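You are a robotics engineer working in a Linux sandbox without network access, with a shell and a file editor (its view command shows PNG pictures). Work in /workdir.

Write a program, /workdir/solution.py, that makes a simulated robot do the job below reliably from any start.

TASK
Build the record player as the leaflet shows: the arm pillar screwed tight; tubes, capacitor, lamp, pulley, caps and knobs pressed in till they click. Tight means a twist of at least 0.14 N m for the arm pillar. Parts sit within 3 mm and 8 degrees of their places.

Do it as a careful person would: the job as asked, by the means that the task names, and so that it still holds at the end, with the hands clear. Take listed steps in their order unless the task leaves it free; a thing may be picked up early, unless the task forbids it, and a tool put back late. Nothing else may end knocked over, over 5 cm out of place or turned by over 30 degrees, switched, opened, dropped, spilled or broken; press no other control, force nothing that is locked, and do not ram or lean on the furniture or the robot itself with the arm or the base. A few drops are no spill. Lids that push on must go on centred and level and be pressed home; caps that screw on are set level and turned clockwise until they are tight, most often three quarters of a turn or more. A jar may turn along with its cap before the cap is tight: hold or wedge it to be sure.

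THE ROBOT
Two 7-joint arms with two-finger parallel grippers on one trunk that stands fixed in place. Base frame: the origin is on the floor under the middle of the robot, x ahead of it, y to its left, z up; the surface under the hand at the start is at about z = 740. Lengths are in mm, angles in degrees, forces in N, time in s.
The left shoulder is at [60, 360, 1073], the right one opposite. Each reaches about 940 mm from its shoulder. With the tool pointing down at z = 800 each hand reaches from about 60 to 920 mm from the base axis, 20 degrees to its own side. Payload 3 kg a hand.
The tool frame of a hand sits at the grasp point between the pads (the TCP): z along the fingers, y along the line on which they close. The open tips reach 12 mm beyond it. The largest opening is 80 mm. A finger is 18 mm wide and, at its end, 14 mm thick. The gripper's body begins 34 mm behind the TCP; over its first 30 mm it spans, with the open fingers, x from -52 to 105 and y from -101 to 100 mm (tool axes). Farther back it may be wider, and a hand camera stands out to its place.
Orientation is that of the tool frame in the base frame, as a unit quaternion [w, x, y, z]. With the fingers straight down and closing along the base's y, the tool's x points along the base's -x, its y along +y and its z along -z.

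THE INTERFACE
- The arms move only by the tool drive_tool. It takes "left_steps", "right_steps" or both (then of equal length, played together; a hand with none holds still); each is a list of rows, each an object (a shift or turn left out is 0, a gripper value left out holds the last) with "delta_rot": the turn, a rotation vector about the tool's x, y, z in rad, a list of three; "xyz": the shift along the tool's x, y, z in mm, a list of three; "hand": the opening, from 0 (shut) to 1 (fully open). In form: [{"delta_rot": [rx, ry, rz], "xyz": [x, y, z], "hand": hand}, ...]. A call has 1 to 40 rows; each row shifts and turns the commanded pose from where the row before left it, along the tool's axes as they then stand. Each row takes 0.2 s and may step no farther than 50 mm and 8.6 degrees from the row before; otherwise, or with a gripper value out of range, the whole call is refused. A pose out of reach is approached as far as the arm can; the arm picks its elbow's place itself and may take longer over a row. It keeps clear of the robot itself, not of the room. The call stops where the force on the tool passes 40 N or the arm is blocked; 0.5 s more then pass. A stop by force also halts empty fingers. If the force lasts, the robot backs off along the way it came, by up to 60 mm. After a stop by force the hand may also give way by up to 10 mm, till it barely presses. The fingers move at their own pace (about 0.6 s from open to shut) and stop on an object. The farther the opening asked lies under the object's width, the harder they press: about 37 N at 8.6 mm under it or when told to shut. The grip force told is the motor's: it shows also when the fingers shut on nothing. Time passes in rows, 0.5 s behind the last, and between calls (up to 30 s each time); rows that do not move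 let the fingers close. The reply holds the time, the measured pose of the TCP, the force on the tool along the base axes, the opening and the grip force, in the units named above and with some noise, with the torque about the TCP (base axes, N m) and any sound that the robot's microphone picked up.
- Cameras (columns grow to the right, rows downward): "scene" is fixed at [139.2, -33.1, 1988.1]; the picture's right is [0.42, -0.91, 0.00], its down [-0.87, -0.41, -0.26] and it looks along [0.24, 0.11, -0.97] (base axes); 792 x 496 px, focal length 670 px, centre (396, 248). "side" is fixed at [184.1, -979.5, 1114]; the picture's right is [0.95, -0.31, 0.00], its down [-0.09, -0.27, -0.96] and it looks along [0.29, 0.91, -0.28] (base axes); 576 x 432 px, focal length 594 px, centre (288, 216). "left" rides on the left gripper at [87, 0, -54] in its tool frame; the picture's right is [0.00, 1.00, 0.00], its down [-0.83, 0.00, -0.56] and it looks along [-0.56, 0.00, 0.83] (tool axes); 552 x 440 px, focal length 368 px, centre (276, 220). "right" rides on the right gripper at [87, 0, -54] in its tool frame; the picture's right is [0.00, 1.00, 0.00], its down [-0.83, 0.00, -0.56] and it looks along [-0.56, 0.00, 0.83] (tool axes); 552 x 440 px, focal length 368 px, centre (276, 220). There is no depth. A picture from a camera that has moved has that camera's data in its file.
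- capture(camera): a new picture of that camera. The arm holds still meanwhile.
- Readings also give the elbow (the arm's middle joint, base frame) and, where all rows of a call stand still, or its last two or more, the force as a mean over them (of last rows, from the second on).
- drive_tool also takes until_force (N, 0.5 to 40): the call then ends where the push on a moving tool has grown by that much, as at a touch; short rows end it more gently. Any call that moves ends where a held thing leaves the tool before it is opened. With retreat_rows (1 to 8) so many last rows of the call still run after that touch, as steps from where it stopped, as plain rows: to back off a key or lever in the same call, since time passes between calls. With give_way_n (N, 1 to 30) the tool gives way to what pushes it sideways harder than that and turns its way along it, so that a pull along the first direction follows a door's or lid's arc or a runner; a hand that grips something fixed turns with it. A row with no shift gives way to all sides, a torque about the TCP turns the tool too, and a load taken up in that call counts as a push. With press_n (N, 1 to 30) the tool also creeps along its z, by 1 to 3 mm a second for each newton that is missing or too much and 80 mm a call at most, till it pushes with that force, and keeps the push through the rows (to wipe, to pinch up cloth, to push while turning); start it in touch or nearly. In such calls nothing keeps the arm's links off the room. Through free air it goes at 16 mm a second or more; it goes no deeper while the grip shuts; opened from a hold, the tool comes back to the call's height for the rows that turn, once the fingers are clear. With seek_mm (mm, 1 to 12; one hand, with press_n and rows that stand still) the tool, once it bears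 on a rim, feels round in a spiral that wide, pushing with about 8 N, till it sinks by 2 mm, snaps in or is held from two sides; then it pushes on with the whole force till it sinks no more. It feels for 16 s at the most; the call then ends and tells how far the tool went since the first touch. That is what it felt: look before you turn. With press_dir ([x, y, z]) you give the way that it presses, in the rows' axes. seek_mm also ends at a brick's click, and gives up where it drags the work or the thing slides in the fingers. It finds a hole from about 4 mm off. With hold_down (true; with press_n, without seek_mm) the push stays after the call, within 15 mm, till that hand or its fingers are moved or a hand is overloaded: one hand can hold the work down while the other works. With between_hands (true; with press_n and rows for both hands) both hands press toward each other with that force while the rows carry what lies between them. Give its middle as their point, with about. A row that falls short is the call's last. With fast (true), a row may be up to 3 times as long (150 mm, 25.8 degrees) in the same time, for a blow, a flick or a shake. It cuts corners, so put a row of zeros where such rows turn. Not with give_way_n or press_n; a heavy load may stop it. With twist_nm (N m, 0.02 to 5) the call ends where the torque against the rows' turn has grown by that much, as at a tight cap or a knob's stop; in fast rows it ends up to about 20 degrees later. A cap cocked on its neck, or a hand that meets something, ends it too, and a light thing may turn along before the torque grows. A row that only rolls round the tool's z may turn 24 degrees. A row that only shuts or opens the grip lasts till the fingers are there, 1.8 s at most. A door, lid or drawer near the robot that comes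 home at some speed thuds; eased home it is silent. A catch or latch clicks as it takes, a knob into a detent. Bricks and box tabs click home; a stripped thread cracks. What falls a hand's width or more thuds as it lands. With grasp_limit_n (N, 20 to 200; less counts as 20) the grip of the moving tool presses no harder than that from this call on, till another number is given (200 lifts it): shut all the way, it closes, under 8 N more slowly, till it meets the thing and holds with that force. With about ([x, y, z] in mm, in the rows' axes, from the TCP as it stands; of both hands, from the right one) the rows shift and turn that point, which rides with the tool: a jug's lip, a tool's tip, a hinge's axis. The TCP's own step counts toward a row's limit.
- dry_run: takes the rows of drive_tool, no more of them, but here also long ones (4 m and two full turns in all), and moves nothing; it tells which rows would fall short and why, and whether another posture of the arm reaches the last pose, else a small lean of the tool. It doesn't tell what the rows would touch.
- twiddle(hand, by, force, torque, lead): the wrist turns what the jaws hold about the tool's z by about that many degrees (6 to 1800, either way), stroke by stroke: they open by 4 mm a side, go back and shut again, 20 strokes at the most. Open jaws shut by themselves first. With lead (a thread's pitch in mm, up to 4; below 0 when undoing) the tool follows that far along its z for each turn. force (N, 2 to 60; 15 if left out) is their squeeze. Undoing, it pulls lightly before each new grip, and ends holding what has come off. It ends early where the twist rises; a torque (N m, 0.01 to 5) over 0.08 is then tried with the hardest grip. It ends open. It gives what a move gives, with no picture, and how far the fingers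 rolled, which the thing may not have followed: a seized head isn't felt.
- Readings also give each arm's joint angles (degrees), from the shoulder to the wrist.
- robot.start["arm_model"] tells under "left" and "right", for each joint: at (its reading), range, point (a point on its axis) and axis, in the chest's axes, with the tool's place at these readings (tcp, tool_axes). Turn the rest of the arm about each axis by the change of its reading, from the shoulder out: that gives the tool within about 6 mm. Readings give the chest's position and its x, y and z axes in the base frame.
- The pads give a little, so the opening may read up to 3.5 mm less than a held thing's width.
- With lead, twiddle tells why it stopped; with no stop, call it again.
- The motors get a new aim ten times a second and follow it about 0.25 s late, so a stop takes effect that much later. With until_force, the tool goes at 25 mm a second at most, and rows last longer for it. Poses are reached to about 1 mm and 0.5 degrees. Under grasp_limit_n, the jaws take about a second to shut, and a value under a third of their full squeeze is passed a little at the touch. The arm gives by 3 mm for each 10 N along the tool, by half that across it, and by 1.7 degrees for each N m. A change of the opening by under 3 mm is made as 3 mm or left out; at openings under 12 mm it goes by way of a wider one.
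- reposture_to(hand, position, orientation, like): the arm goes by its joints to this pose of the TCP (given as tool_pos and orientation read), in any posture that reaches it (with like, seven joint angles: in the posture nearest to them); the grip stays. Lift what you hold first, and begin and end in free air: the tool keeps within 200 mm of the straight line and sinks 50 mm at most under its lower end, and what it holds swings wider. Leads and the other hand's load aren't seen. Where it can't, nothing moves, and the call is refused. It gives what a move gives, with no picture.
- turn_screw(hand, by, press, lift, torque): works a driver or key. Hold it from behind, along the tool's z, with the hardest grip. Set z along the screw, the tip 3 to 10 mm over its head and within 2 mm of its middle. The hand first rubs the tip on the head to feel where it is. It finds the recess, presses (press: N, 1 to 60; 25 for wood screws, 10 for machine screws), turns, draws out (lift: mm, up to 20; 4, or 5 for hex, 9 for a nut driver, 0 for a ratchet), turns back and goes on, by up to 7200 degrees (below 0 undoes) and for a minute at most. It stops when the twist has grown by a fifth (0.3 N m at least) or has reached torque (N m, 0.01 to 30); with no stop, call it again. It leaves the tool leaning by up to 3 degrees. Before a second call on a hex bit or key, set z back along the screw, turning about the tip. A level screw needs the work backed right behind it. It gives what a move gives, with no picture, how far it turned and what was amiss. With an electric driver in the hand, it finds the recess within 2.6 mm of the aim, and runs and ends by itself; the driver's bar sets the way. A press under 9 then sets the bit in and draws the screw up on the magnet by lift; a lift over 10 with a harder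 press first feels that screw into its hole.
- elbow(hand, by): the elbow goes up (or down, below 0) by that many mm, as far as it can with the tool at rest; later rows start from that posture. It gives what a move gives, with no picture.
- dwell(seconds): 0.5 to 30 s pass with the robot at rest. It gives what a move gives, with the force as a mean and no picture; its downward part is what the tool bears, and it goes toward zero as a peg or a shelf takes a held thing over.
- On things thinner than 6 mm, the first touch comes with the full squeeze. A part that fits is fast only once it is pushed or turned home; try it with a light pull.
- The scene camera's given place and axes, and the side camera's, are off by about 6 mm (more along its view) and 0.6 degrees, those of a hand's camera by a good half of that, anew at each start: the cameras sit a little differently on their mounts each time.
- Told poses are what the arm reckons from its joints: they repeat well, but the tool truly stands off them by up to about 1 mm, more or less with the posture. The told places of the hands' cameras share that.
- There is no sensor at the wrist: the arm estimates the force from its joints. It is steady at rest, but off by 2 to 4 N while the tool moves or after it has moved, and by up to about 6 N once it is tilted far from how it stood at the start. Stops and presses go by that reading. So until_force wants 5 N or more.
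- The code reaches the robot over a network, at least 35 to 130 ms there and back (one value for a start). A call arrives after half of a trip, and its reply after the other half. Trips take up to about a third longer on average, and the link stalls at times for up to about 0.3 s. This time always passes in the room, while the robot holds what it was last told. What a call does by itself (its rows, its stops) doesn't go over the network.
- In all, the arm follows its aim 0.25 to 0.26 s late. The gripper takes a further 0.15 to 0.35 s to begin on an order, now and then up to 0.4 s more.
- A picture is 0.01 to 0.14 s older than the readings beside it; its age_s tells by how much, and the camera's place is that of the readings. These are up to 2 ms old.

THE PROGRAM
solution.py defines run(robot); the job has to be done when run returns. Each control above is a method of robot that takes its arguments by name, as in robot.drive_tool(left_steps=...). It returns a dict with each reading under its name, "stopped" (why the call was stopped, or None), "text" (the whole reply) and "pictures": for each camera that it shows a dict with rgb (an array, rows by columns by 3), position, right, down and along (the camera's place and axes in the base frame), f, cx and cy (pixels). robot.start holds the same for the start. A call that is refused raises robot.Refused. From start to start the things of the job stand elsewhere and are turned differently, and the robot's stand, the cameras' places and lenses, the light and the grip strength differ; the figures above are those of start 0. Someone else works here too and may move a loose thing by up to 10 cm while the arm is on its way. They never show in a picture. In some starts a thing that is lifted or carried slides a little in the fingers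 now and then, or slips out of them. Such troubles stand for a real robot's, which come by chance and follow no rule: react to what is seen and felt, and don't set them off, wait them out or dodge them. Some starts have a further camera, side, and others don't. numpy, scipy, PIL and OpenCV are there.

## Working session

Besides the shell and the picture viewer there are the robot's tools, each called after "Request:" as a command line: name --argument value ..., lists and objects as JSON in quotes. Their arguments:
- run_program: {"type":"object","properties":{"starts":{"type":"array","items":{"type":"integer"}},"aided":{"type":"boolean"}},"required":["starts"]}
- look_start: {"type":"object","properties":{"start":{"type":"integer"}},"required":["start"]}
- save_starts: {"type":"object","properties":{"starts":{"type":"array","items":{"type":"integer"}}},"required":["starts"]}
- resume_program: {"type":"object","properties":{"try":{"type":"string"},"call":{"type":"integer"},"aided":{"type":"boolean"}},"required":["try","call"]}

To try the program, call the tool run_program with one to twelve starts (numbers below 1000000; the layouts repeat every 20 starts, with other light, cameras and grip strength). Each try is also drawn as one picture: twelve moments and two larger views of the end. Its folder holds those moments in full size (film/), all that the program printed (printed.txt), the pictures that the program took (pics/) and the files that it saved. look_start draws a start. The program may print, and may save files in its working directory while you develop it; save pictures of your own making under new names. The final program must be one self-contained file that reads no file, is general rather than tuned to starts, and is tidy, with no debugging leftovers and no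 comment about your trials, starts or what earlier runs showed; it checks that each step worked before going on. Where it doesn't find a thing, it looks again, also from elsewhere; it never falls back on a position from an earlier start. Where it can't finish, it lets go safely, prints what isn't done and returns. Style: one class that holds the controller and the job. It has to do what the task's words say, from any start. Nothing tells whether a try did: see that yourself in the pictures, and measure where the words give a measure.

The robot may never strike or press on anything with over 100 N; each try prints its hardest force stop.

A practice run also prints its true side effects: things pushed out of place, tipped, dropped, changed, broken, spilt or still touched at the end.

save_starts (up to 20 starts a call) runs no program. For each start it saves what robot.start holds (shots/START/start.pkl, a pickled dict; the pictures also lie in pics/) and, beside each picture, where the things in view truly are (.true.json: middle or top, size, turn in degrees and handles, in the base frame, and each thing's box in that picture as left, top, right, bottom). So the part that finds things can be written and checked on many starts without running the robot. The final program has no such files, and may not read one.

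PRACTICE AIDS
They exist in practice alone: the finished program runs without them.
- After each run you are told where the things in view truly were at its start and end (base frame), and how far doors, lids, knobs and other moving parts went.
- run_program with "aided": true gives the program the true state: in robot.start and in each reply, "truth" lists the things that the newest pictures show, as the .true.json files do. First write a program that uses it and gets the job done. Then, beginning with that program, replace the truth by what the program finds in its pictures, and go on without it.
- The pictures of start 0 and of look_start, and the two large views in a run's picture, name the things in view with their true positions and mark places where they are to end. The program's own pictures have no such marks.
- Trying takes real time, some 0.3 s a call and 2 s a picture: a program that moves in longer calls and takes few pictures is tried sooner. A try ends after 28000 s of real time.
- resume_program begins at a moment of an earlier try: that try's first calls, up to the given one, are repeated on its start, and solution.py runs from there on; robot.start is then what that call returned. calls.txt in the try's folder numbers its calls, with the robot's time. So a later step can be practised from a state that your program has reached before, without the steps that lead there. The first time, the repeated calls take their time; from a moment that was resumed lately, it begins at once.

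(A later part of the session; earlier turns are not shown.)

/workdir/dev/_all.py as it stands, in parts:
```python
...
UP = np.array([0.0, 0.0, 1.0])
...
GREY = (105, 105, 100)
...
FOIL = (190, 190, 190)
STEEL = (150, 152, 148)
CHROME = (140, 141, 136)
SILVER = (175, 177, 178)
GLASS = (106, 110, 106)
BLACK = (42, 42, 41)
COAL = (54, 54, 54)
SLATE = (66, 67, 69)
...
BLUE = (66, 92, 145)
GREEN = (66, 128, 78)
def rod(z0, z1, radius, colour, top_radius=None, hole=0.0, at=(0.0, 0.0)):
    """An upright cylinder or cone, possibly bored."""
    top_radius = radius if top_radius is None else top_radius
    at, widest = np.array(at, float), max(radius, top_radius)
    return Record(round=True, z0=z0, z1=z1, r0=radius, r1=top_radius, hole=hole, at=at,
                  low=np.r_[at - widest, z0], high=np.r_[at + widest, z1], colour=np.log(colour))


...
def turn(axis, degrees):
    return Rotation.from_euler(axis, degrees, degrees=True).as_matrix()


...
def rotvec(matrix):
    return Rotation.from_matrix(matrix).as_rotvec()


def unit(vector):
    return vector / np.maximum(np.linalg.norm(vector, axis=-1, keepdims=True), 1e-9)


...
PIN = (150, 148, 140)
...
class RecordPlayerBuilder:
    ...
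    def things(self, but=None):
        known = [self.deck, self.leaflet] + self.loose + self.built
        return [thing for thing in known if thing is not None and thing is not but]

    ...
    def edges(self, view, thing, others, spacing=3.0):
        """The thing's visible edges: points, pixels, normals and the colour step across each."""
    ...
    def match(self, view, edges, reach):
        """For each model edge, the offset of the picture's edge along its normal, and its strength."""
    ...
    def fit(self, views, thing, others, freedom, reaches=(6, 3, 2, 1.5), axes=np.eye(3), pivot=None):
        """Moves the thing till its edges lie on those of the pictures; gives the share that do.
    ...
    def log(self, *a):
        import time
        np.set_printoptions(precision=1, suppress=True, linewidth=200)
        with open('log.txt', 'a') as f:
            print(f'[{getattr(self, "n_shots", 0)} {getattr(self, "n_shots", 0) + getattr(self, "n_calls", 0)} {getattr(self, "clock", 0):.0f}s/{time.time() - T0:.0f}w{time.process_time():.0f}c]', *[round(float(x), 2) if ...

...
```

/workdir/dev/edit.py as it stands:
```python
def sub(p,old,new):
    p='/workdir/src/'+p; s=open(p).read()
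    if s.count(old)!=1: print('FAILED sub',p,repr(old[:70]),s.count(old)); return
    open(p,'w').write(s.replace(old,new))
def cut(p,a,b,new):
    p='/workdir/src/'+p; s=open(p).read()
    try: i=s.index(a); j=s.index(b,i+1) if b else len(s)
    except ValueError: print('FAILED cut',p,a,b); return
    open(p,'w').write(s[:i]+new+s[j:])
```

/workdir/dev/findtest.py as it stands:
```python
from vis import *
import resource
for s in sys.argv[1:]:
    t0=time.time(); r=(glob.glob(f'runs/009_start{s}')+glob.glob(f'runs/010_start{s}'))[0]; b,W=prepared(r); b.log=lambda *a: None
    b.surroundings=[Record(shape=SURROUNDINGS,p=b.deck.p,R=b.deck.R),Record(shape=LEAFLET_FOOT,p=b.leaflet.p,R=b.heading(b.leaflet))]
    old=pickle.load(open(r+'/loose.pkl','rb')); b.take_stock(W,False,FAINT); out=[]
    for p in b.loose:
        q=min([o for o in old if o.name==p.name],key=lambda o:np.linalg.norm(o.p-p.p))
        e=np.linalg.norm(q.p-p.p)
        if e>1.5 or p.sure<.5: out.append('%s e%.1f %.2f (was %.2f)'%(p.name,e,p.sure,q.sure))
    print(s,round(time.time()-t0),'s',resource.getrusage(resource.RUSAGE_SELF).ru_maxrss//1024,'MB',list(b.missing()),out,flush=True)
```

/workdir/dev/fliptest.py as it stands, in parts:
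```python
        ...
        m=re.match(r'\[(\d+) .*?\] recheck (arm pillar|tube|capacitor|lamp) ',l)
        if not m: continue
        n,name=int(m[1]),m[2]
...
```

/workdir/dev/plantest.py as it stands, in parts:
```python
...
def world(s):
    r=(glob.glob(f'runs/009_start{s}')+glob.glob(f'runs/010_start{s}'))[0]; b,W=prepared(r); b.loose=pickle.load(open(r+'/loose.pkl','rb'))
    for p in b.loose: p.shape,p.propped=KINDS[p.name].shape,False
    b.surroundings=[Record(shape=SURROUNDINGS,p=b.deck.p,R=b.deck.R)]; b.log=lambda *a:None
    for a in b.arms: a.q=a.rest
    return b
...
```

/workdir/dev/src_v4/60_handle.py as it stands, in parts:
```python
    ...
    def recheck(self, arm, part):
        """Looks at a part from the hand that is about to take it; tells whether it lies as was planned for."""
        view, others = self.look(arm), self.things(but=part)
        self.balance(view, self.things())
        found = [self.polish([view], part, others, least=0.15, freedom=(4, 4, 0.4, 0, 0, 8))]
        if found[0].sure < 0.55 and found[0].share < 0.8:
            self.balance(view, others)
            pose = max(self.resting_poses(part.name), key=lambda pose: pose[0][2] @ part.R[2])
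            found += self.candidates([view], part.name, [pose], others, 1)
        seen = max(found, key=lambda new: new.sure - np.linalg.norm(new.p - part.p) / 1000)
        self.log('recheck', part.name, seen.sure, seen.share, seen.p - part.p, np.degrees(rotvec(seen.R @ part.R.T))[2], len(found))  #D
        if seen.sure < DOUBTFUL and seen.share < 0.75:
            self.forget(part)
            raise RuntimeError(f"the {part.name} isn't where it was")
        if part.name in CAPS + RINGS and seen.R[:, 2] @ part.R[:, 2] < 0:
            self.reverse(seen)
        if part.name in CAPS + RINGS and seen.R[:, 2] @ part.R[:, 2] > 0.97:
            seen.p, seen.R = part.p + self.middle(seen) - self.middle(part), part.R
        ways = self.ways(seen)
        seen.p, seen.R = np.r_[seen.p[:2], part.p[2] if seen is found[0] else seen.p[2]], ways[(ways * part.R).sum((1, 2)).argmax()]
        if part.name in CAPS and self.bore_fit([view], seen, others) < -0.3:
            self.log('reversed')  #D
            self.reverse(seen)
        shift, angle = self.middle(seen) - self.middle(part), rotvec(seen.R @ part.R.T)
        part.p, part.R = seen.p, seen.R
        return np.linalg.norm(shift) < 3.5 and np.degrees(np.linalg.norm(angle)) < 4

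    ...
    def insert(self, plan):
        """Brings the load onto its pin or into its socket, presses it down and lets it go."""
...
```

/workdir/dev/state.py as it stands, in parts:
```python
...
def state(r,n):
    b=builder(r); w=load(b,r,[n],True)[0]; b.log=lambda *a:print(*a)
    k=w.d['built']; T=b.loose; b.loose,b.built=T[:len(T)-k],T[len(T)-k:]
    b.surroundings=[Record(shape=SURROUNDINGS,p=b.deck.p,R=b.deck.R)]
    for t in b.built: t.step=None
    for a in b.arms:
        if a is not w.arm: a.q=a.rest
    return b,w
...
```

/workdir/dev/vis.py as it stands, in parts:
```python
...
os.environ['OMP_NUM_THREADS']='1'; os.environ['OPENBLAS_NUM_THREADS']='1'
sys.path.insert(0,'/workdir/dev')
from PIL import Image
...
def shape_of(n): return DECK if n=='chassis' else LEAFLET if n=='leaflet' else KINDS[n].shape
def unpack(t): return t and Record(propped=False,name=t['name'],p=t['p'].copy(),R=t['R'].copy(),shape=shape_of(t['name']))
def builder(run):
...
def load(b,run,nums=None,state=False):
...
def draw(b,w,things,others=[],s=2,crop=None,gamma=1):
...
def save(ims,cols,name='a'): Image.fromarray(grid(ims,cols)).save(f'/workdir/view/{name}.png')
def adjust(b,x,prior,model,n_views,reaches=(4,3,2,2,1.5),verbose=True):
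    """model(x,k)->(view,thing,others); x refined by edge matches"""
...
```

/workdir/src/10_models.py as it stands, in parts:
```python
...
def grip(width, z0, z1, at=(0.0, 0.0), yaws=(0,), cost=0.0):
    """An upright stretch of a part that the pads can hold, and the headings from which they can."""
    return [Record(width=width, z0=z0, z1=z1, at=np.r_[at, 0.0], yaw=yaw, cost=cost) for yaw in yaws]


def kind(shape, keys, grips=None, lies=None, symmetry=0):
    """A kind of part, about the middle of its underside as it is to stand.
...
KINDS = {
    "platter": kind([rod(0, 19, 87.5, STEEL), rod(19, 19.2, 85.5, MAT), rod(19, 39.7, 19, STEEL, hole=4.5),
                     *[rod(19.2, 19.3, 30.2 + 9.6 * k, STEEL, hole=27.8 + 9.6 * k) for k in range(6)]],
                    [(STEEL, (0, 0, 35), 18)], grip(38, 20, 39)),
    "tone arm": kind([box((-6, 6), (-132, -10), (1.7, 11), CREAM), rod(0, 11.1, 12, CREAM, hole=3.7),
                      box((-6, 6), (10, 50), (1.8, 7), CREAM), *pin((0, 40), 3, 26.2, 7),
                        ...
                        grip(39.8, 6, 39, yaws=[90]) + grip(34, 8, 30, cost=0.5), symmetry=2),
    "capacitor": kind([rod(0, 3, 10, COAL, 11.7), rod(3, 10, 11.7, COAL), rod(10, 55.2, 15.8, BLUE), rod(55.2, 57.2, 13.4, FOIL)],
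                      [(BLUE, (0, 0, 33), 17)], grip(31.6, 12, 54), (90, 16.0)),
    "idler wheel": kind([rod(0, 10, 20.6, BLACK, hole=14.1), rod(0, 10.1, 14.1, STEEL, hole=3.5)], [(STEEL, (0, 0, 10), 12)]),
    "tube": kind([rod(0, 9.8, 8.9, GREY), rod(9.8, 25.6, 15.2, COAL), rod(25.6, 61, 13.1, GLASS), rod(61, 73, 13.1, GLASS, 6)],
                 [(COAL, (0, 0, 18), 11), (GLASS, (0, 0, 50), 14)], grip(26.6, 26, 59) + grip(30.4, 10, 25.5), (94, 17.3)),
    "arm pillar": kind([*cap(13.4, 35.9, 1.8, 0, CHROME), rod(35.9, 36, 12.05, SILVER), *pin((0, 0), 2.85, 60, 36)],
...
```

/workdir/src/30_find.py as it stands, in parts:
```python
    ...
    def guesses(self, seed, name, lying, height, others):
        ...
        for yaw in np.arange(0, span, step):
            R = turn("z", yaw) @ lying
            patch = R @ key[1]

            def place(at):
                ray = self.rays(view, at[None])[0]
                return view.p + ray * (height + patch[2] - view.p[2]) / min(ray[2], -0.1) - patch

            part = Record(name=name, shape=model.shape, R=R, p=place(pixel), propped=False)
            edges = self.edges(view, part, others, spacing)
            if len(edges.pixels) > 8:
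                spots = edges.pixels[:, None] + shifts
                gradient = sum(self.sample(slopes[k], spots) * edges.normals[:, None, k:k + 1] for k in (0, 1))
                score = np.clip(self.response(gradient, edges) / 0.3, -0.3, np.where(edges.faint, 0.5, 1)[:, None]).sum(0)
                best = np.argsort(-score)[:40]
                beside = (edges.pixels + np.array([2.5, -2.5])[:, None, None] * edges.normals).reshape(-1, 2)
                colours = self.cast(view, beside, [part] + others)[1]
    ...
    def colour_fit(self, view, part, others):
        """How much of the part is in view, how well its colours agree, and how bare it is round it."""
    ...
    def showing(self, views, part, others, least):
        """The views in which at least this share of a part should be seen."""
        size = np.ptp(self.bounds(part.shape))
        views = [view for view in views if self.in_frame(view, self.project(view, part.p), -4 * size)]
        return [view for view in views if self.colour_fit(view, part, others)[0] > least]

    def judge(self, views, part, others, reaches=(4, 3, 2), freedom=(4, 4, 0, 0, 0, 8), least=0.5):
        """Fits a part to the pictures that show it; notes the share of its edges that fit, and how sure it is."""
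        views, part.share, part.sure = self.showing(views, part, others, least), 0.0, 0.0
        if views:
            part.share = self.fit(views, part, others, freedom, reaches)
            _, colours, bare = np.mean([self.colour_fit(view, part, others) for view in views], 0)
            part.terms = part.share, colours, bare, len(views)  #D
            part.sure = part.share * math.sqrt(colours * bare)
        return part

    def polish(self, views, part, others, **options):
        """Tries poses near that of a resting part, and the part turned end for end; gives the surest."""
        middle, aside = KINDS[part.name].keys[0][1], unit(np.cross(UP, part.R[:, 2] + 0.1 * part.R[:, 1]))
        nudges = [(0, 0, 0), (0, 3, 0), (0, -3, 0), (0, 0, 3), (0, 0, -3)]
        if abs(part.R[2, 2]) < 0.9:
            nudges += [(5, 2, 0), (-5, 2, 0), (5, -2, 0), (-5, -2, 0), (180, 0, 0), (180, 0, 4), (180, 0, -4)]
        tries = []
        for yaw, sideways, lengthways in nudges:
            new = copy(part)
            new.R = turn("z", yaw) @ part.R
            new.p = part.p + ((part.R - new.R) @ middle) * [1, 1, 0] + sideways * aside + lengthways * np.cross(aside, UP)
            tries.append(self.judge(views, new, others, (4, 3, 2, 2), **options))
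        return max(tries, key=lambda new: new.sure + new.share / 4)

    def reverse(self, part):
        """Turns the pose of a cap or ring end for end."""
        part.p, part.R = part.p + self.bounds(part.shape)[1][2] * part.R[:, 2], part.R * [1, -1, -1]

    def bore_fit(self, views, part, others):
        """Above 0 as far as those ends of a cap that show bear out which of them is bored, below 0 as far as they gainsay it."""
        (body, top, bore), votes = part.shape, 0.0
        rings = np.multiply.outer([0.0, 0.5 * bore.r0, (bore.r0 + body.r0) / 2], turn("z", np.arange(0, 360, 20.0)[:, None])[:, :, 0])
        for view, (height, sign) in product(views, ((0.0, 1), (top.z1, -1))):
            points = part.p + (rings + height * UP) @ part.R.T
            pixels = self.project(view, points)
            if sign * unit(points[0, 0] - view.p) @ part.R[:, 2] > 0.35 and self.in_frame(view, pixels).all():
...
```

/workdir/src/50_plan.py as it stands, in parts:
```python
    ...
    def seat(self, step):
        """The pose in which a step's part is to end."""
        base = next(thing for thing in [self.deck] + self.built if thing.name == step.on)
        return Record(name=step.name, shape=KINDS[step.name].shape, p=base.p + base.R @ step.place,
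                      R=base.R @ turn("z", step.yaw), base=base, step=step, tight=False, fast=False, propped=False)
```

View /workdir/view/a.png

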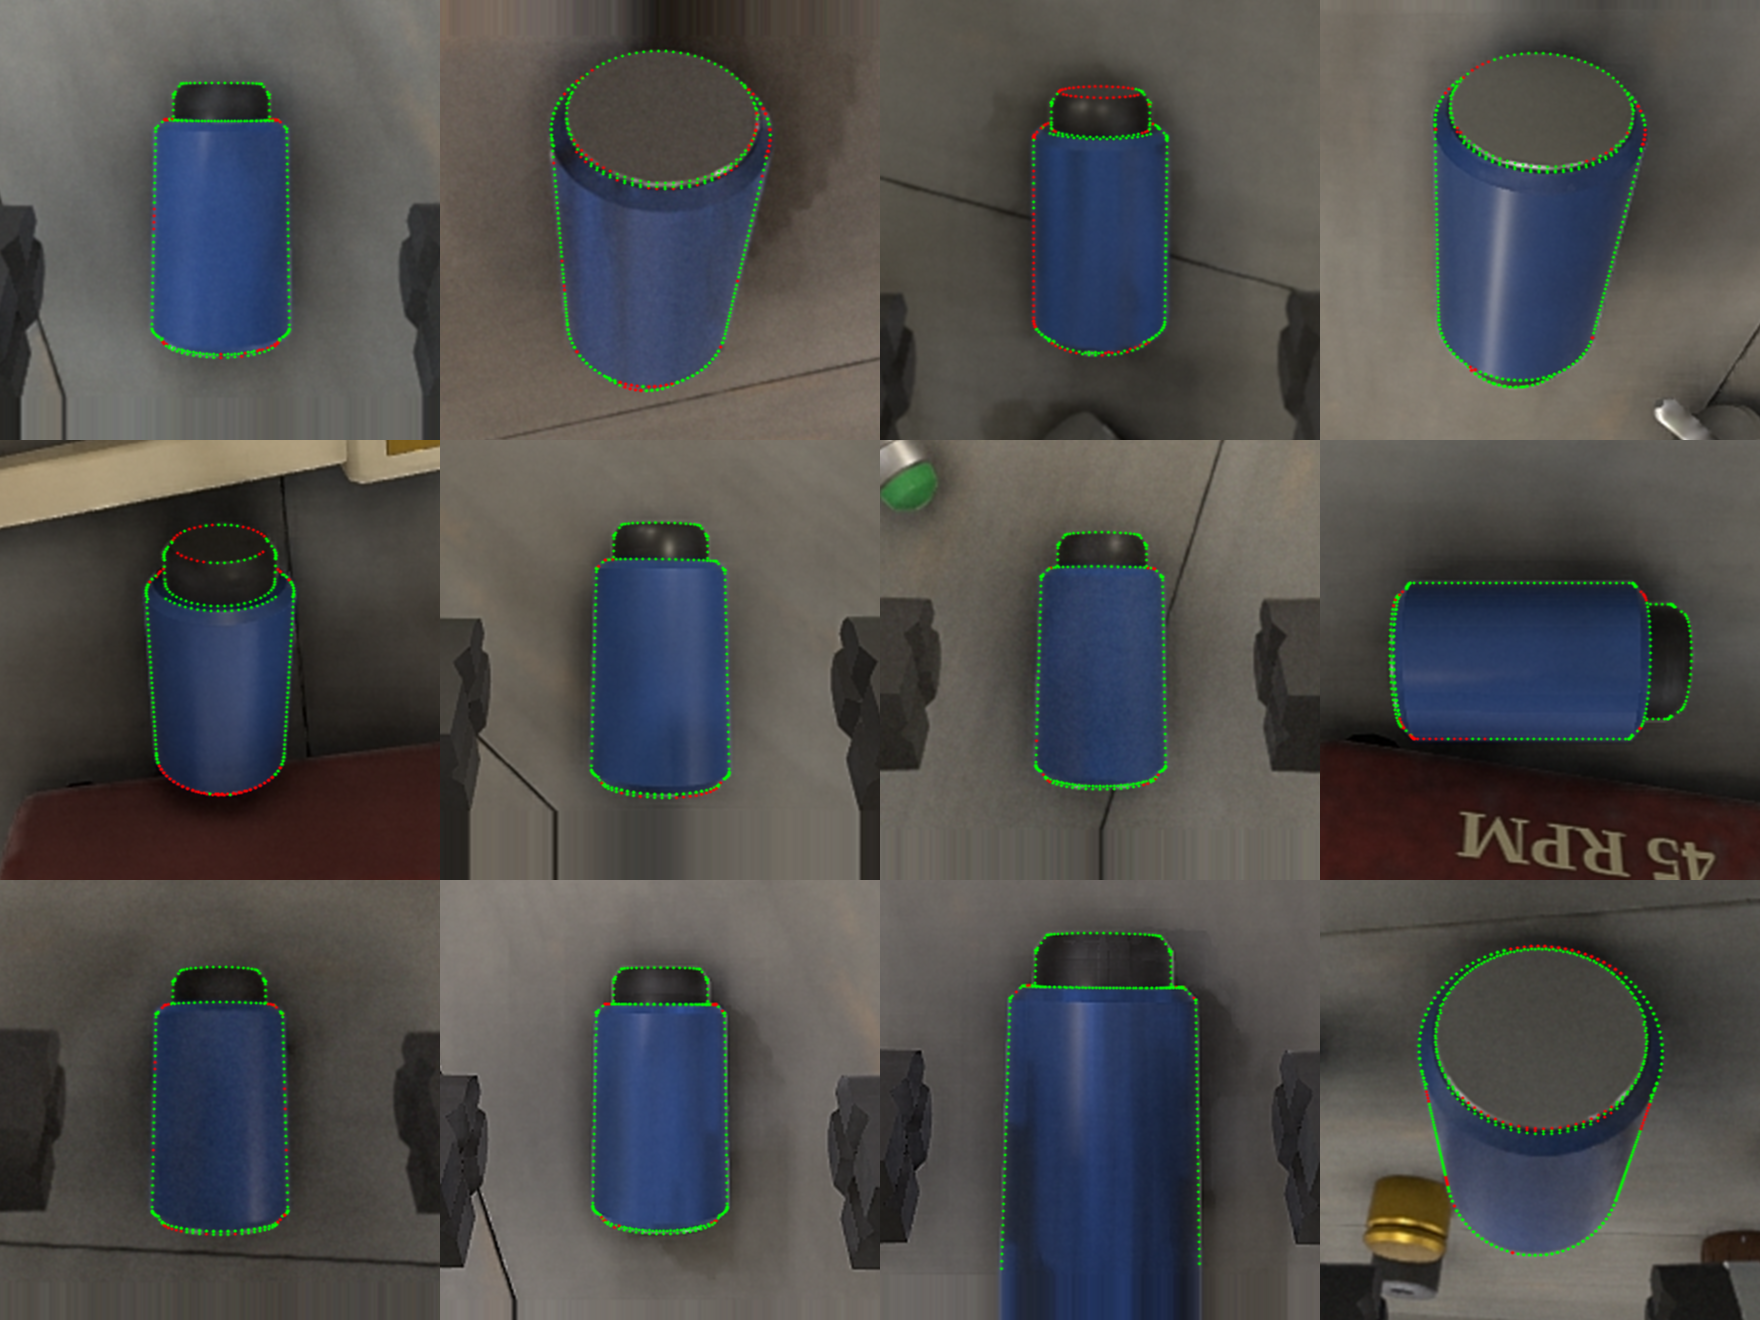

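```bash
cd /workdir; cat > dev/refit.py <<'EOF'
from state import *
import re
name=sys.argv[1]
if name=='lamp':
    def shape(x):
        z1,r0,r1,z2,c,d,r2,z3,r3,z4,r4,z5,r5=x
        return [rod(0,z1,r0,STEEL,r1),rod(z1,z2,r1,STEEL),rod(z2,z2+c,r2-d,STEEL,r2),rod(z2+c,z3,r2,STEEL),rod(z3,z4,r3,GREEN,r4),rod(z4,z5,r4,GREEN,r5)]
    x0=[2.5,4.6,6.1,6.6,.8,.7,9,15.3,7.8,20.7,6.8,23.2,3.7]; L=12
if name=='tube':
    def shape(x):
        z0,r0,r1,z1,c,d,r2,z2,r3,z3,z4,r4,z5,r5=x
        return [rod(0,z0,r0,GREY,r1),rod(z0,z1,r1,GREY),rod(z1,z1+c,r2-d,COAL,r2),rod(z1+c,z2,r2,COAL),rod(z2,z3,r3,GLASS),rod(z3,z4,r3,GLASS,r4),rod(z4,z5,r4,GLASS,r5)]
    x0=[2,7.7,8.9,9.8,1.2,1,15.2,25.6,13.1,61,68,9.8,73,5]; L=36
if name=='arm pillar':
    def shape(x):
        r,h,c,d,rp,z1,z2,rt=x
        return [rod(0,h-c,r,CHROME),rod(h-c,h,r,CHROME,r-d),rod(h,h+.1,r-d,SILVER),rod(h+.1,z1,rp,PIN),rod(z1,z2,rp,PIN,rt)]
    x0=[13.4,35.9,1.8,1.35,2.85,56,60,1.7]; L=20
V=[];n=len(x0)
for r in sorted(glob.glob('runs/028_*')+glob.glob('runs/027_*')):
    k=0
    for l in open(r+'/log.txt'):
        m=re.match(r'\[(\d+) .*?\] recheck %s (\S+) \S+ \[(.*?)\]'%name,l)
        if m and np.linalg.norm([float(v) for v in m[3].split()])<2.5 and len(V)<28 and k<3:
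            b,w=state(r,int(m[1])); P=min([p for p in b.loose if p.name==name],key=lambda p:np.linalg.norm(p.p-w.arm.p))
            if abs(P.R[2,2])<.15 and P.p[2]<760: k+=1; V.append((b,w,P,[t for t in b.things(but=P) if np.linalg.norm(t.p-P.p)<120]+[w.fingers]))
print(name,len(V)); b=V[0][0]; S={}
def model(x,k):
    _,w,P,o=V[k]; y=x[n+5*k:n+5+5*k]; R=turn('z',y[3])@P.R@turn('y',y[4]); mid=P.p+L*P.R[:,2]+y[:3]
    key=tuple(x[:n])
    if key not in S: S[key]=shape(x[:n])
    return w,Record(shape=S[key],p=mid-L*R[:,2],R=R),o
adjust(b,x0+[0]*(5*len(V)),[0]*n+[2,2,.4,2,0]*len(V),model,len(V),(4,3,2,1.5))
x,sd=adjust(b,x0+[0]*(5*len(V)),[.4]*n+[2,2,.4,2,.5]*len(V),model,len(V),(5,4,3,3,2,2,1.5))
print(np.array(x0));print(x[:n]); print(x[n:].reshape(-1,5).std(0),x[n:].reshape(-1,5).mean(0))
save([draw(b,*model(x,k)[:1],[model(x,k)[1]],model(x,k)[2],3 if name=='lamp' else 2,400) for k in range(0,len(V),3)][:8],4,name[-4:])
EOF
export ALL=0; (timeout 500 python dev/refit.py tube > /tmp/a.txt 2>&1 &); timeout 250 python dev/refit.py lamp;  timeout 250 python dev/refit.py "arm pillar"; while pgrep -f refit.py >/dev/null; do sleep 2; done; cat /tmp/a.txt; python -c "
from PIL import Image; import numpy as np
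Image.fromarray(np.vstack([np.array(Image.open(f'view/{n}.png'))[:400] for n in ('lamp','tube','llar')])).save('view/a.png')"
```

```text
lamp 28
n 4453 rms 0.24207767592764393 inl 0.7565686054345385
n 4602 rms 0.24099629544772394 inl 0.7253368100825728
[ 2.5  4.6  6.1  6.6  0.8  0.7  9.  15.3  7.8 20.7  6.8 23.2  3.7]
[ 2.71  4.18  5.98  6.46 -0.09  0.48  8.47 15.29  7.59 20.55  6.77 23.38  3.27]
[0.42 0.57 0.24 0.8  0.08] [ 0.06  0.1   0.04 -0.03 -0.06]
arm pillar 28
n 6849 rms 0.26616484277263003 inl 0.7152869031975471
n 9030 rms 0.21321493156780252 inl 0.7636766334440753
[13.4  35.9   1.8   1.35  2.85 56.   60.    1.7 ]
[13.55 34.39  0.04  0.04  3.01 56.08 60.01  1.28]
[0.58 0.66 0.15 0.89 0.21] [ 0.16  0.04 -0.01  0.02  0.05]
tube 28
n 8029 rms 0.25985650683726835 inl 0.6131523228297422
n 7965 rms 0.23402257984786762 inl 0.7755178907721281
[ 2.   7.7  8.9  9.8  1.2  1.  15.2 25.6 13.1 61.  68.   9.8 73.   5. ]
[ 1.6   7.58  7.83  9.35  0.93  1.   15.1  25.61 12.77 60.32 68.21  8.43 72.14  4.55]
[0.51 0.43 0.22 1.09 0.12] [ 0.   -0.12  0.01 -0.13  0.02]
```

View /workdir/view/a.png

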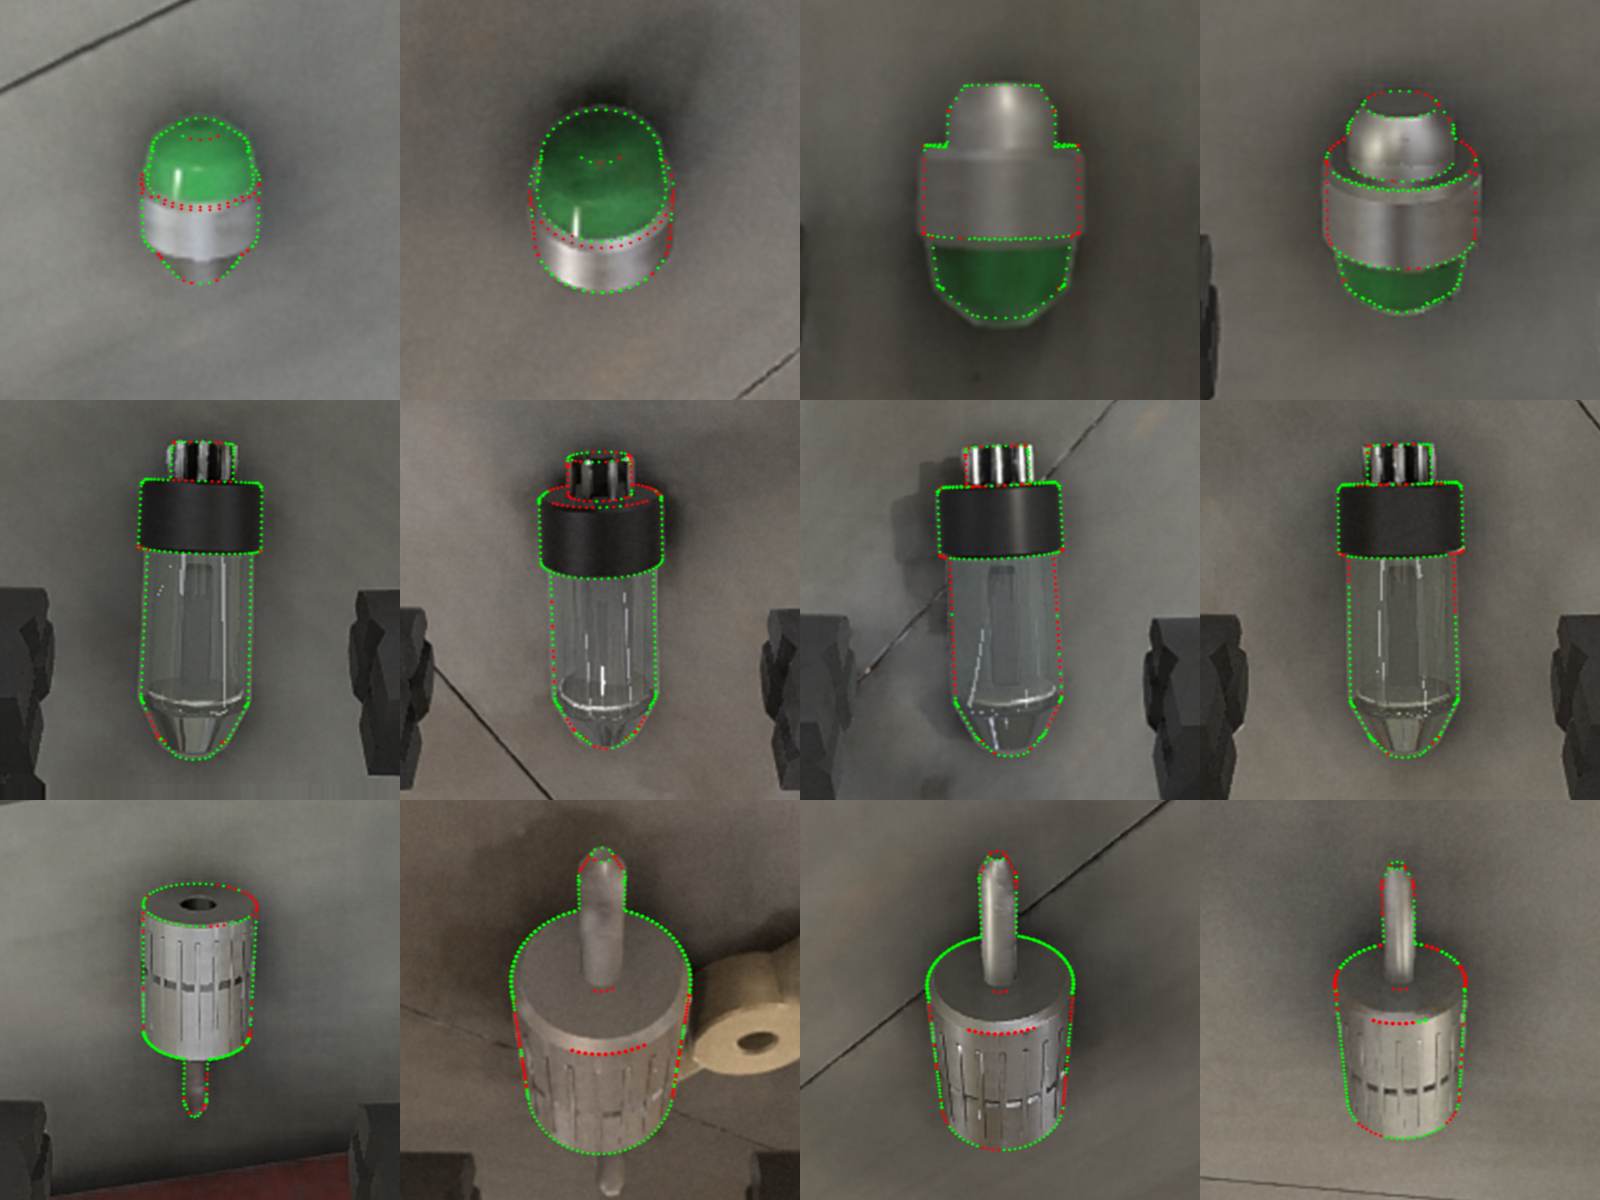

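```bash
cd /workdir; cat > dev/t2.py <<'EOF'
import sys; sys.path.insert(0,'/workdir/dev')
from edit import *
sub('10_models.py','''kind([rod(0, 3, 10, COAL, 11.7), rod(3, 10, 11.7, COAL), rod(10, 55.2, 15.8, BLUE), rod(55.2, 57.2, 13.4, FOIL)],
                      [(BLUE, (0, 0, 33), 17)], grip(31.6, 12, 54), (90, 16.0)),''','''kind([rod(0, 2.5, 9.8, COAL, 11.5), rod(2.5, 8.5, 11.5, COAL), rod(8.5, 10.5, 13.6, BLUE, 15.6),
                       rod(10.5, 54.5, 15.6, BLUE), rod(54.5, 56.3, 15.6, BLUE, 13.7), rod(56.3, 56.9, 13.3, FOIL)],
                      [(BLUE, (0, 0, 33), 17)], grip(31.4, 12, 54), (90, 15.8)),''')
sub('10_models.py','''kind([rod(0, 9.8, 8.9, GREY), rod(9.8, 25.6, 15.2, COAL), rod(25.6, 61, 13.1, GLASS), rod(61, 73, 13.1, GLASS, 6)],
''','''kind([rod(0, 9.6, 8.5, GREY), rod(9.6, 25.6, 15.1, COAL), rod(25.6, 60.5, 12.9, GLASS),
                  rod(60.5, 68.3, 12.9, GLASS, 8.5), rod(68.3, 72.3, 8.5, GLASS, 4.5)],
''')
cut('30_find.py','    def polish(','    def reverse(','''    def polish(self, views, part, others, **options):
        """The best of the poses near that of a resting part; turned end for end if its pictures so far speak for that."""
        middle, aside = KINDS[part.name].keys[0][1], unit(np.cross(UP, part.R[:, 2] + 0.1 * part.R[:, 1]))

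        def tried(yaw, sideways, lengthways):
            new = copy(part)
            new.R = turn("z", yaw) @ part.R
            new.p = part.p + ((part.R - new.R) @ middle) * [1, 1, 0] + sideways * aside + lengthways * np.cross(aside, UP)
            self.judge(views, new, others, (4, 3, 2, 2), **options)
            count = sum(len(self.edges(view, new, others + [view.fingers]).pixels) for view in new.views)
            new.evidence = math.log(max(new.sure + new.share / 4 - 0.2, 0.01) * (count + 1))
            return new

        def best(nudges):
            return max((tried(*nudge) for nudge in nudges), key=lambda new: new.evidence)

        shifts = [(0, 0, 0), (0, 3, 0), (0, -3, 0), (0, 0, 3), (0, 0, -3)]
        if abs(part.R[2, 2]) > 0.9:
            return best(shifts)
        kept, turned = best([*shifts, *product((5, -5), (2, -2), [0])]), best(product([180], [0], (0, 4, -4)))
        conviction = part.conviction + kept.evidence - turned.evidence
        kept.conviction, turned.conviction = conviction, -conviction
        return kept if conviction >= 0 else turned

''')
sub('30_find.py','''        views, part.share, part.sure = self.showing(views, part, others, least), 0.0, 0.0
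        if views:
            part.share = self.fit(views, part, others, freedom, reaches)
            _, colours, bare = np.mean([self.colour_fit(view, part, others) for view in views], 0)
            part.terms = part.share, colours, bare, len(views)  #D
''','''        part.views, part.share, part.sure = self.showing(views, part, others, least), 0.0, 0.0
        if part.views:
            part.share = self.fit(part.views, part, others, freedom, reaches)
            _, colours, bare = np.mean([self.colour_fit(view, part, others) for view in part.views], 0)
''')
sub('30_find.py','p=place(pixel), propped=False)','p=place(pixel), propped=False, conviction=0.0)')
sub('60_handle.py','''                      propped=False)''','''                      propped=False, conviction=0.0)''')
sub('60_handle.py','''        part.p, part.R = seen.p, seen.R
''','''        part.p, part.R, part.conviction = seen.p, seen.R, seen.conviction
''')
sub('60_handle.py',"np.degrees(rotvec(seen.R @ part.R.T))[2], len(found))  #D","np.degrees(rotvec(seen.R @ part.R.T))[2], len(found), 'conv', seen.conviction)  #D")
sub('50_plan.py','''fast=False, propped=False)''','''fast=False, propped=False, conviction=0.0)''')
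EOF
python dev/t2.py; sed -i 's/Record(propped=False,/Record(propped=False,conviction=0.0,/' dev/vis.py dev/plantest.py; sed -i 's/p.shape,p.propped=KINDS\[p.name\].shape,False/p.shape,p.propped,p.conviction=KINDS[p.name].shape,False,0.0/' dev/plantest.py
python - <<'EOF'
s=open('/workdir/dev/fliptest.py').read()
s=s.replace("rows=[]\n","""rows=[]; V=os.environ.get('V',''); P_=KINDS['arm pillar']
if 'b' in V: P_.shape.append(rod(-0.05,12,3.9,BLACK))
if 'g' in V: P_.shape.append(rod(17.2,18.7,13.45,SLATE))
""").replace("if not m: continue","if not m or V and m[2]!='arm pillar': continue")
open('/workdir/dev/fliptest.py','w').write(s)
EOF
cat > dev/t.py <<'EOF'
import pickle,numpy as np,sys
for f in sys.argv[1:]:
  rows=sum((pickle.load(open('/tmp/%s.pkl'%g,'rb')) for g in f.split('+')),[])
  for name in ('arm pillar','tube','capacitor','lamp'):
    R=[r for r in rows if r[2]==name]; marg=[];err=[];su=[]
    for r in R:
        T=np.array(r[3]); sc=np.log(np.maximum(T[:,0]+T[:,1]/4-.2,.01)*(T[:,2]+1)); g=T[T[:,3].argmin(),4]; good=T[:,4]*g>0
        if T[:,3].min()>5 or T[:,0].max()<.3: continue
        marg.append(sc[good].max()-sc[~good].max()); err.append(T[sc.argmax(),3]); su.append(T[sc.argmax(),0])
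    if R: print(f,name,len(marg),'margins',np.sort(marg)[:6].round(2),'median %.2f'%np.median(marg),'err %.2f 90%% %.2f'%(np.median(err),np.percentile(err,90)),'sure %.2f min %.2f'%(np.mean(su),min(su)))
EOF
export ALL=0; RS="runs/028_* runs/022_start7 runs/026_start202 runs/026_start207 runs/026_start208 runs/027_*"
(timeout 500 python dev/fliptest.py /tmp/n.pkl $RS > /tmp/a.txt 2>&1 &); for v in b g bg; do V=$v python dev/fliptest.py /tmp/n$v.pkl $RS; done; while pgrep -f fliptest.py >/dev/null; do sleep 2; done; cat /tmp/a.txt; python dev/t.py f1+f2 n nb ng nbg
```

```text
f1+f2 arm pillar 94 margins [0.   0.03 0.03 0.04 0.07 0.09] median 0.43 err 0.67 90% 1.46 sure 0.58 min 0.33
f1+f2 tube 119 margins [0.24 0.3  0.37 0.37 0.38 0.45] median 0.89 err 0.69 90% 1.46 sure 0.56 min 0.35
f1+f2 capacitor 53 margins [-0.07 -0.03 -0.03 -0.02 -0.01  0.03] median 0.34 err 0.83 90% 2.96 sure 0.59 min 0.35
f1+f2 lamp 76 margins [0.39 0.67 0.75 0.76 0.85 0.93] median 1.75 err 0.90 90% 1.49 sure 0.55 min 0.34
n arm pillar 94 margins [0.   0.03 0.03 0.04 0.07 0.09] median 0.43 err 0.67 90% 1.46 sure 0.58 min 0.33
n tube 119 margins [0.33 0.48 0.5  0.52 0.52 0.52] median 1.01 err 0.70 90% 1.47 sure 0.60 min 0.33
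n capacitor 53 margins [0.02 0.1  0.2  0.21 0.21 0.22] median 0.47 err 0.80 90% 1.66 sure 0.77 min 0.45
n lamp 76 margins [0.39 0.67 0.75 0.76 0.85 0.93] median 1.75 err 0.90 90% 1.49 sure 0.55 min 0.34
nb arm pillar 94 margins [-0.07  0.01  0.02  0.03  0.03  0.06] median 0.45 err 0.67 90% 1.50 sure 0.58 min 0.33
ng arm pillar 94 margins [-0.23 -0.2  -0.15 -0.12 -0.06 -0.05] median 0.36 err 0.97 90% 3.19 sure 0.51 min 0.30
nbg arm pillar 94 margins [-0.23 -0.22 -0.2  -0.16 -0.11 -0.07] median 0.37 err 0.97 90% 3.28 sure 0.51 min 0.30
```

```bash
cd /workdir; ls; ls src dev; wc -l src/*.py; ls runs | tail -20
```

```text
dev
pics
runs
shots
solution.py
src
start0
view
dev:
_all.py
base.py
build.py
carrytest.py
colours.py
confuse.py
crops.py
deckfit.py
e1.py
e2.py
e3.py
e4.py
e5.py
e6.py
e7.py
e8.py
e9.py
edit.py
falltest.py
fartest.py
fast.py
final_025.py
findtest.py
fliptest.py
geo.py
hand.py
hooks.py
inhand.py
inspecttest.py
kin.py
leantest.py
montage.py
noway.py
partcrops.py
partfit.py
plantest.py
rechecktest.py
rect.py
refit.py
shapefit.py
show.py
slides.py
slidetest.py
src_v1
src_v2
src_v3
src_v4
state.py
t.py
t10.py
t2.py
truths.pkl
vis.py
why.py
x_drop.py

src:
00_head.py
10_models.py
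12_robot.py
20_vision.py
30_find.py
40_arms.py
45_look.py
50_plan.py
60_handle.py
70_job.py
99_run.py
    92 src/00_head.py
   128 src/10_models.py
    77 src/12_robot.py
   206 src/20_vision.py
   393 src/30_find.py
   351 src/40_arms.py
   138 src/45_look.py
   286 src/50_plan.py
   297 src/60_handle.py
   167 src/70_job.py
     4 src/99_run.py
  2139 total
025_start114
025_start115
026_start200
026_start202
026_start203
026_start205
026_start207
026_start208
027_start221
027_start224
027_start226
027_start229
027_start231
027_start234
028_start301
028_start303
028_start304
028_start313
028_start316
028_start317
```

```bash
cd /workdir; python dev/build.py; cat dev/build.py; (export ALL=0; timeout 500 python dev/findtest.py 19 8 7 15 > /tmp/ft.txt 2>&1 &  timeout 500 python dev/plantest.py 3 13 > /tmp/pt.txt 2>&1; wait); tail -40 /tmp/ft.txt; tail -50 /tmp/pt.txt
```

```text
2183 lines
"""build.py [final | EXPERIMENT.py]: writes solution.py"""
import sys,glob,re
def source(mode=None):
    fs=sorted(glob.glob('/workdir/src/*.py'))
    body=''.join(open(f).read() for f in fs if not f.endswith('99_run.py'))
    tail=''.join(open(f).read() for f in fs if f.endswith('99_run.py'))
    if mode=='final':
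        return ''.join(l for l in (body+tail).splitlines(True) if not l.rstrip().endswith('#D'))
    return body+open('/workdir/dev/hooks.py').read()+(tail if not mode else '\n\n'+open(mode).read())
if __name__=='__main__':
    s=source(sys.argv[1] if len(sys.argv)>1 else None); compile(s,'solution.py','exec'); open('/workdir/solution.py','w').write(s); print(len(s.splitlines()),'lines')
19 50 s 331 MB [] ['arm pillar e1.1 0.46 (was 0.50)']
8 59 s 502 MB [] ['tube e0.9 0.45 (was 0.40)']
7 58 s 661 MB [] []
15 54 s 812 MB [] []
3 203 s: capacitor l 65 c6.6 h32 e5 w31 g3/8; RELAY tube r 105 c15.7 h38 e7 w27 g6/8; RELAY lamp r -65 c21.5 h12 e-7 w18 g8/8; arm pillar r 75 c8.2 h28 e8 w27 g3/8; RELAY tone arm r -10 c17.0 h22 e0 w6 g8/8
13 147 s: capacitor r 60 c8.2 h42 e7 w31 g3/8; RELAY tube r 140 c13.2 h11 e2 w30 g8/8; RELAY lamp r -95 c23.4 h12 e-5 w18 g8/8; RELAY tone arm r -5 c15.3 h21 e0 w6 g8/8
```

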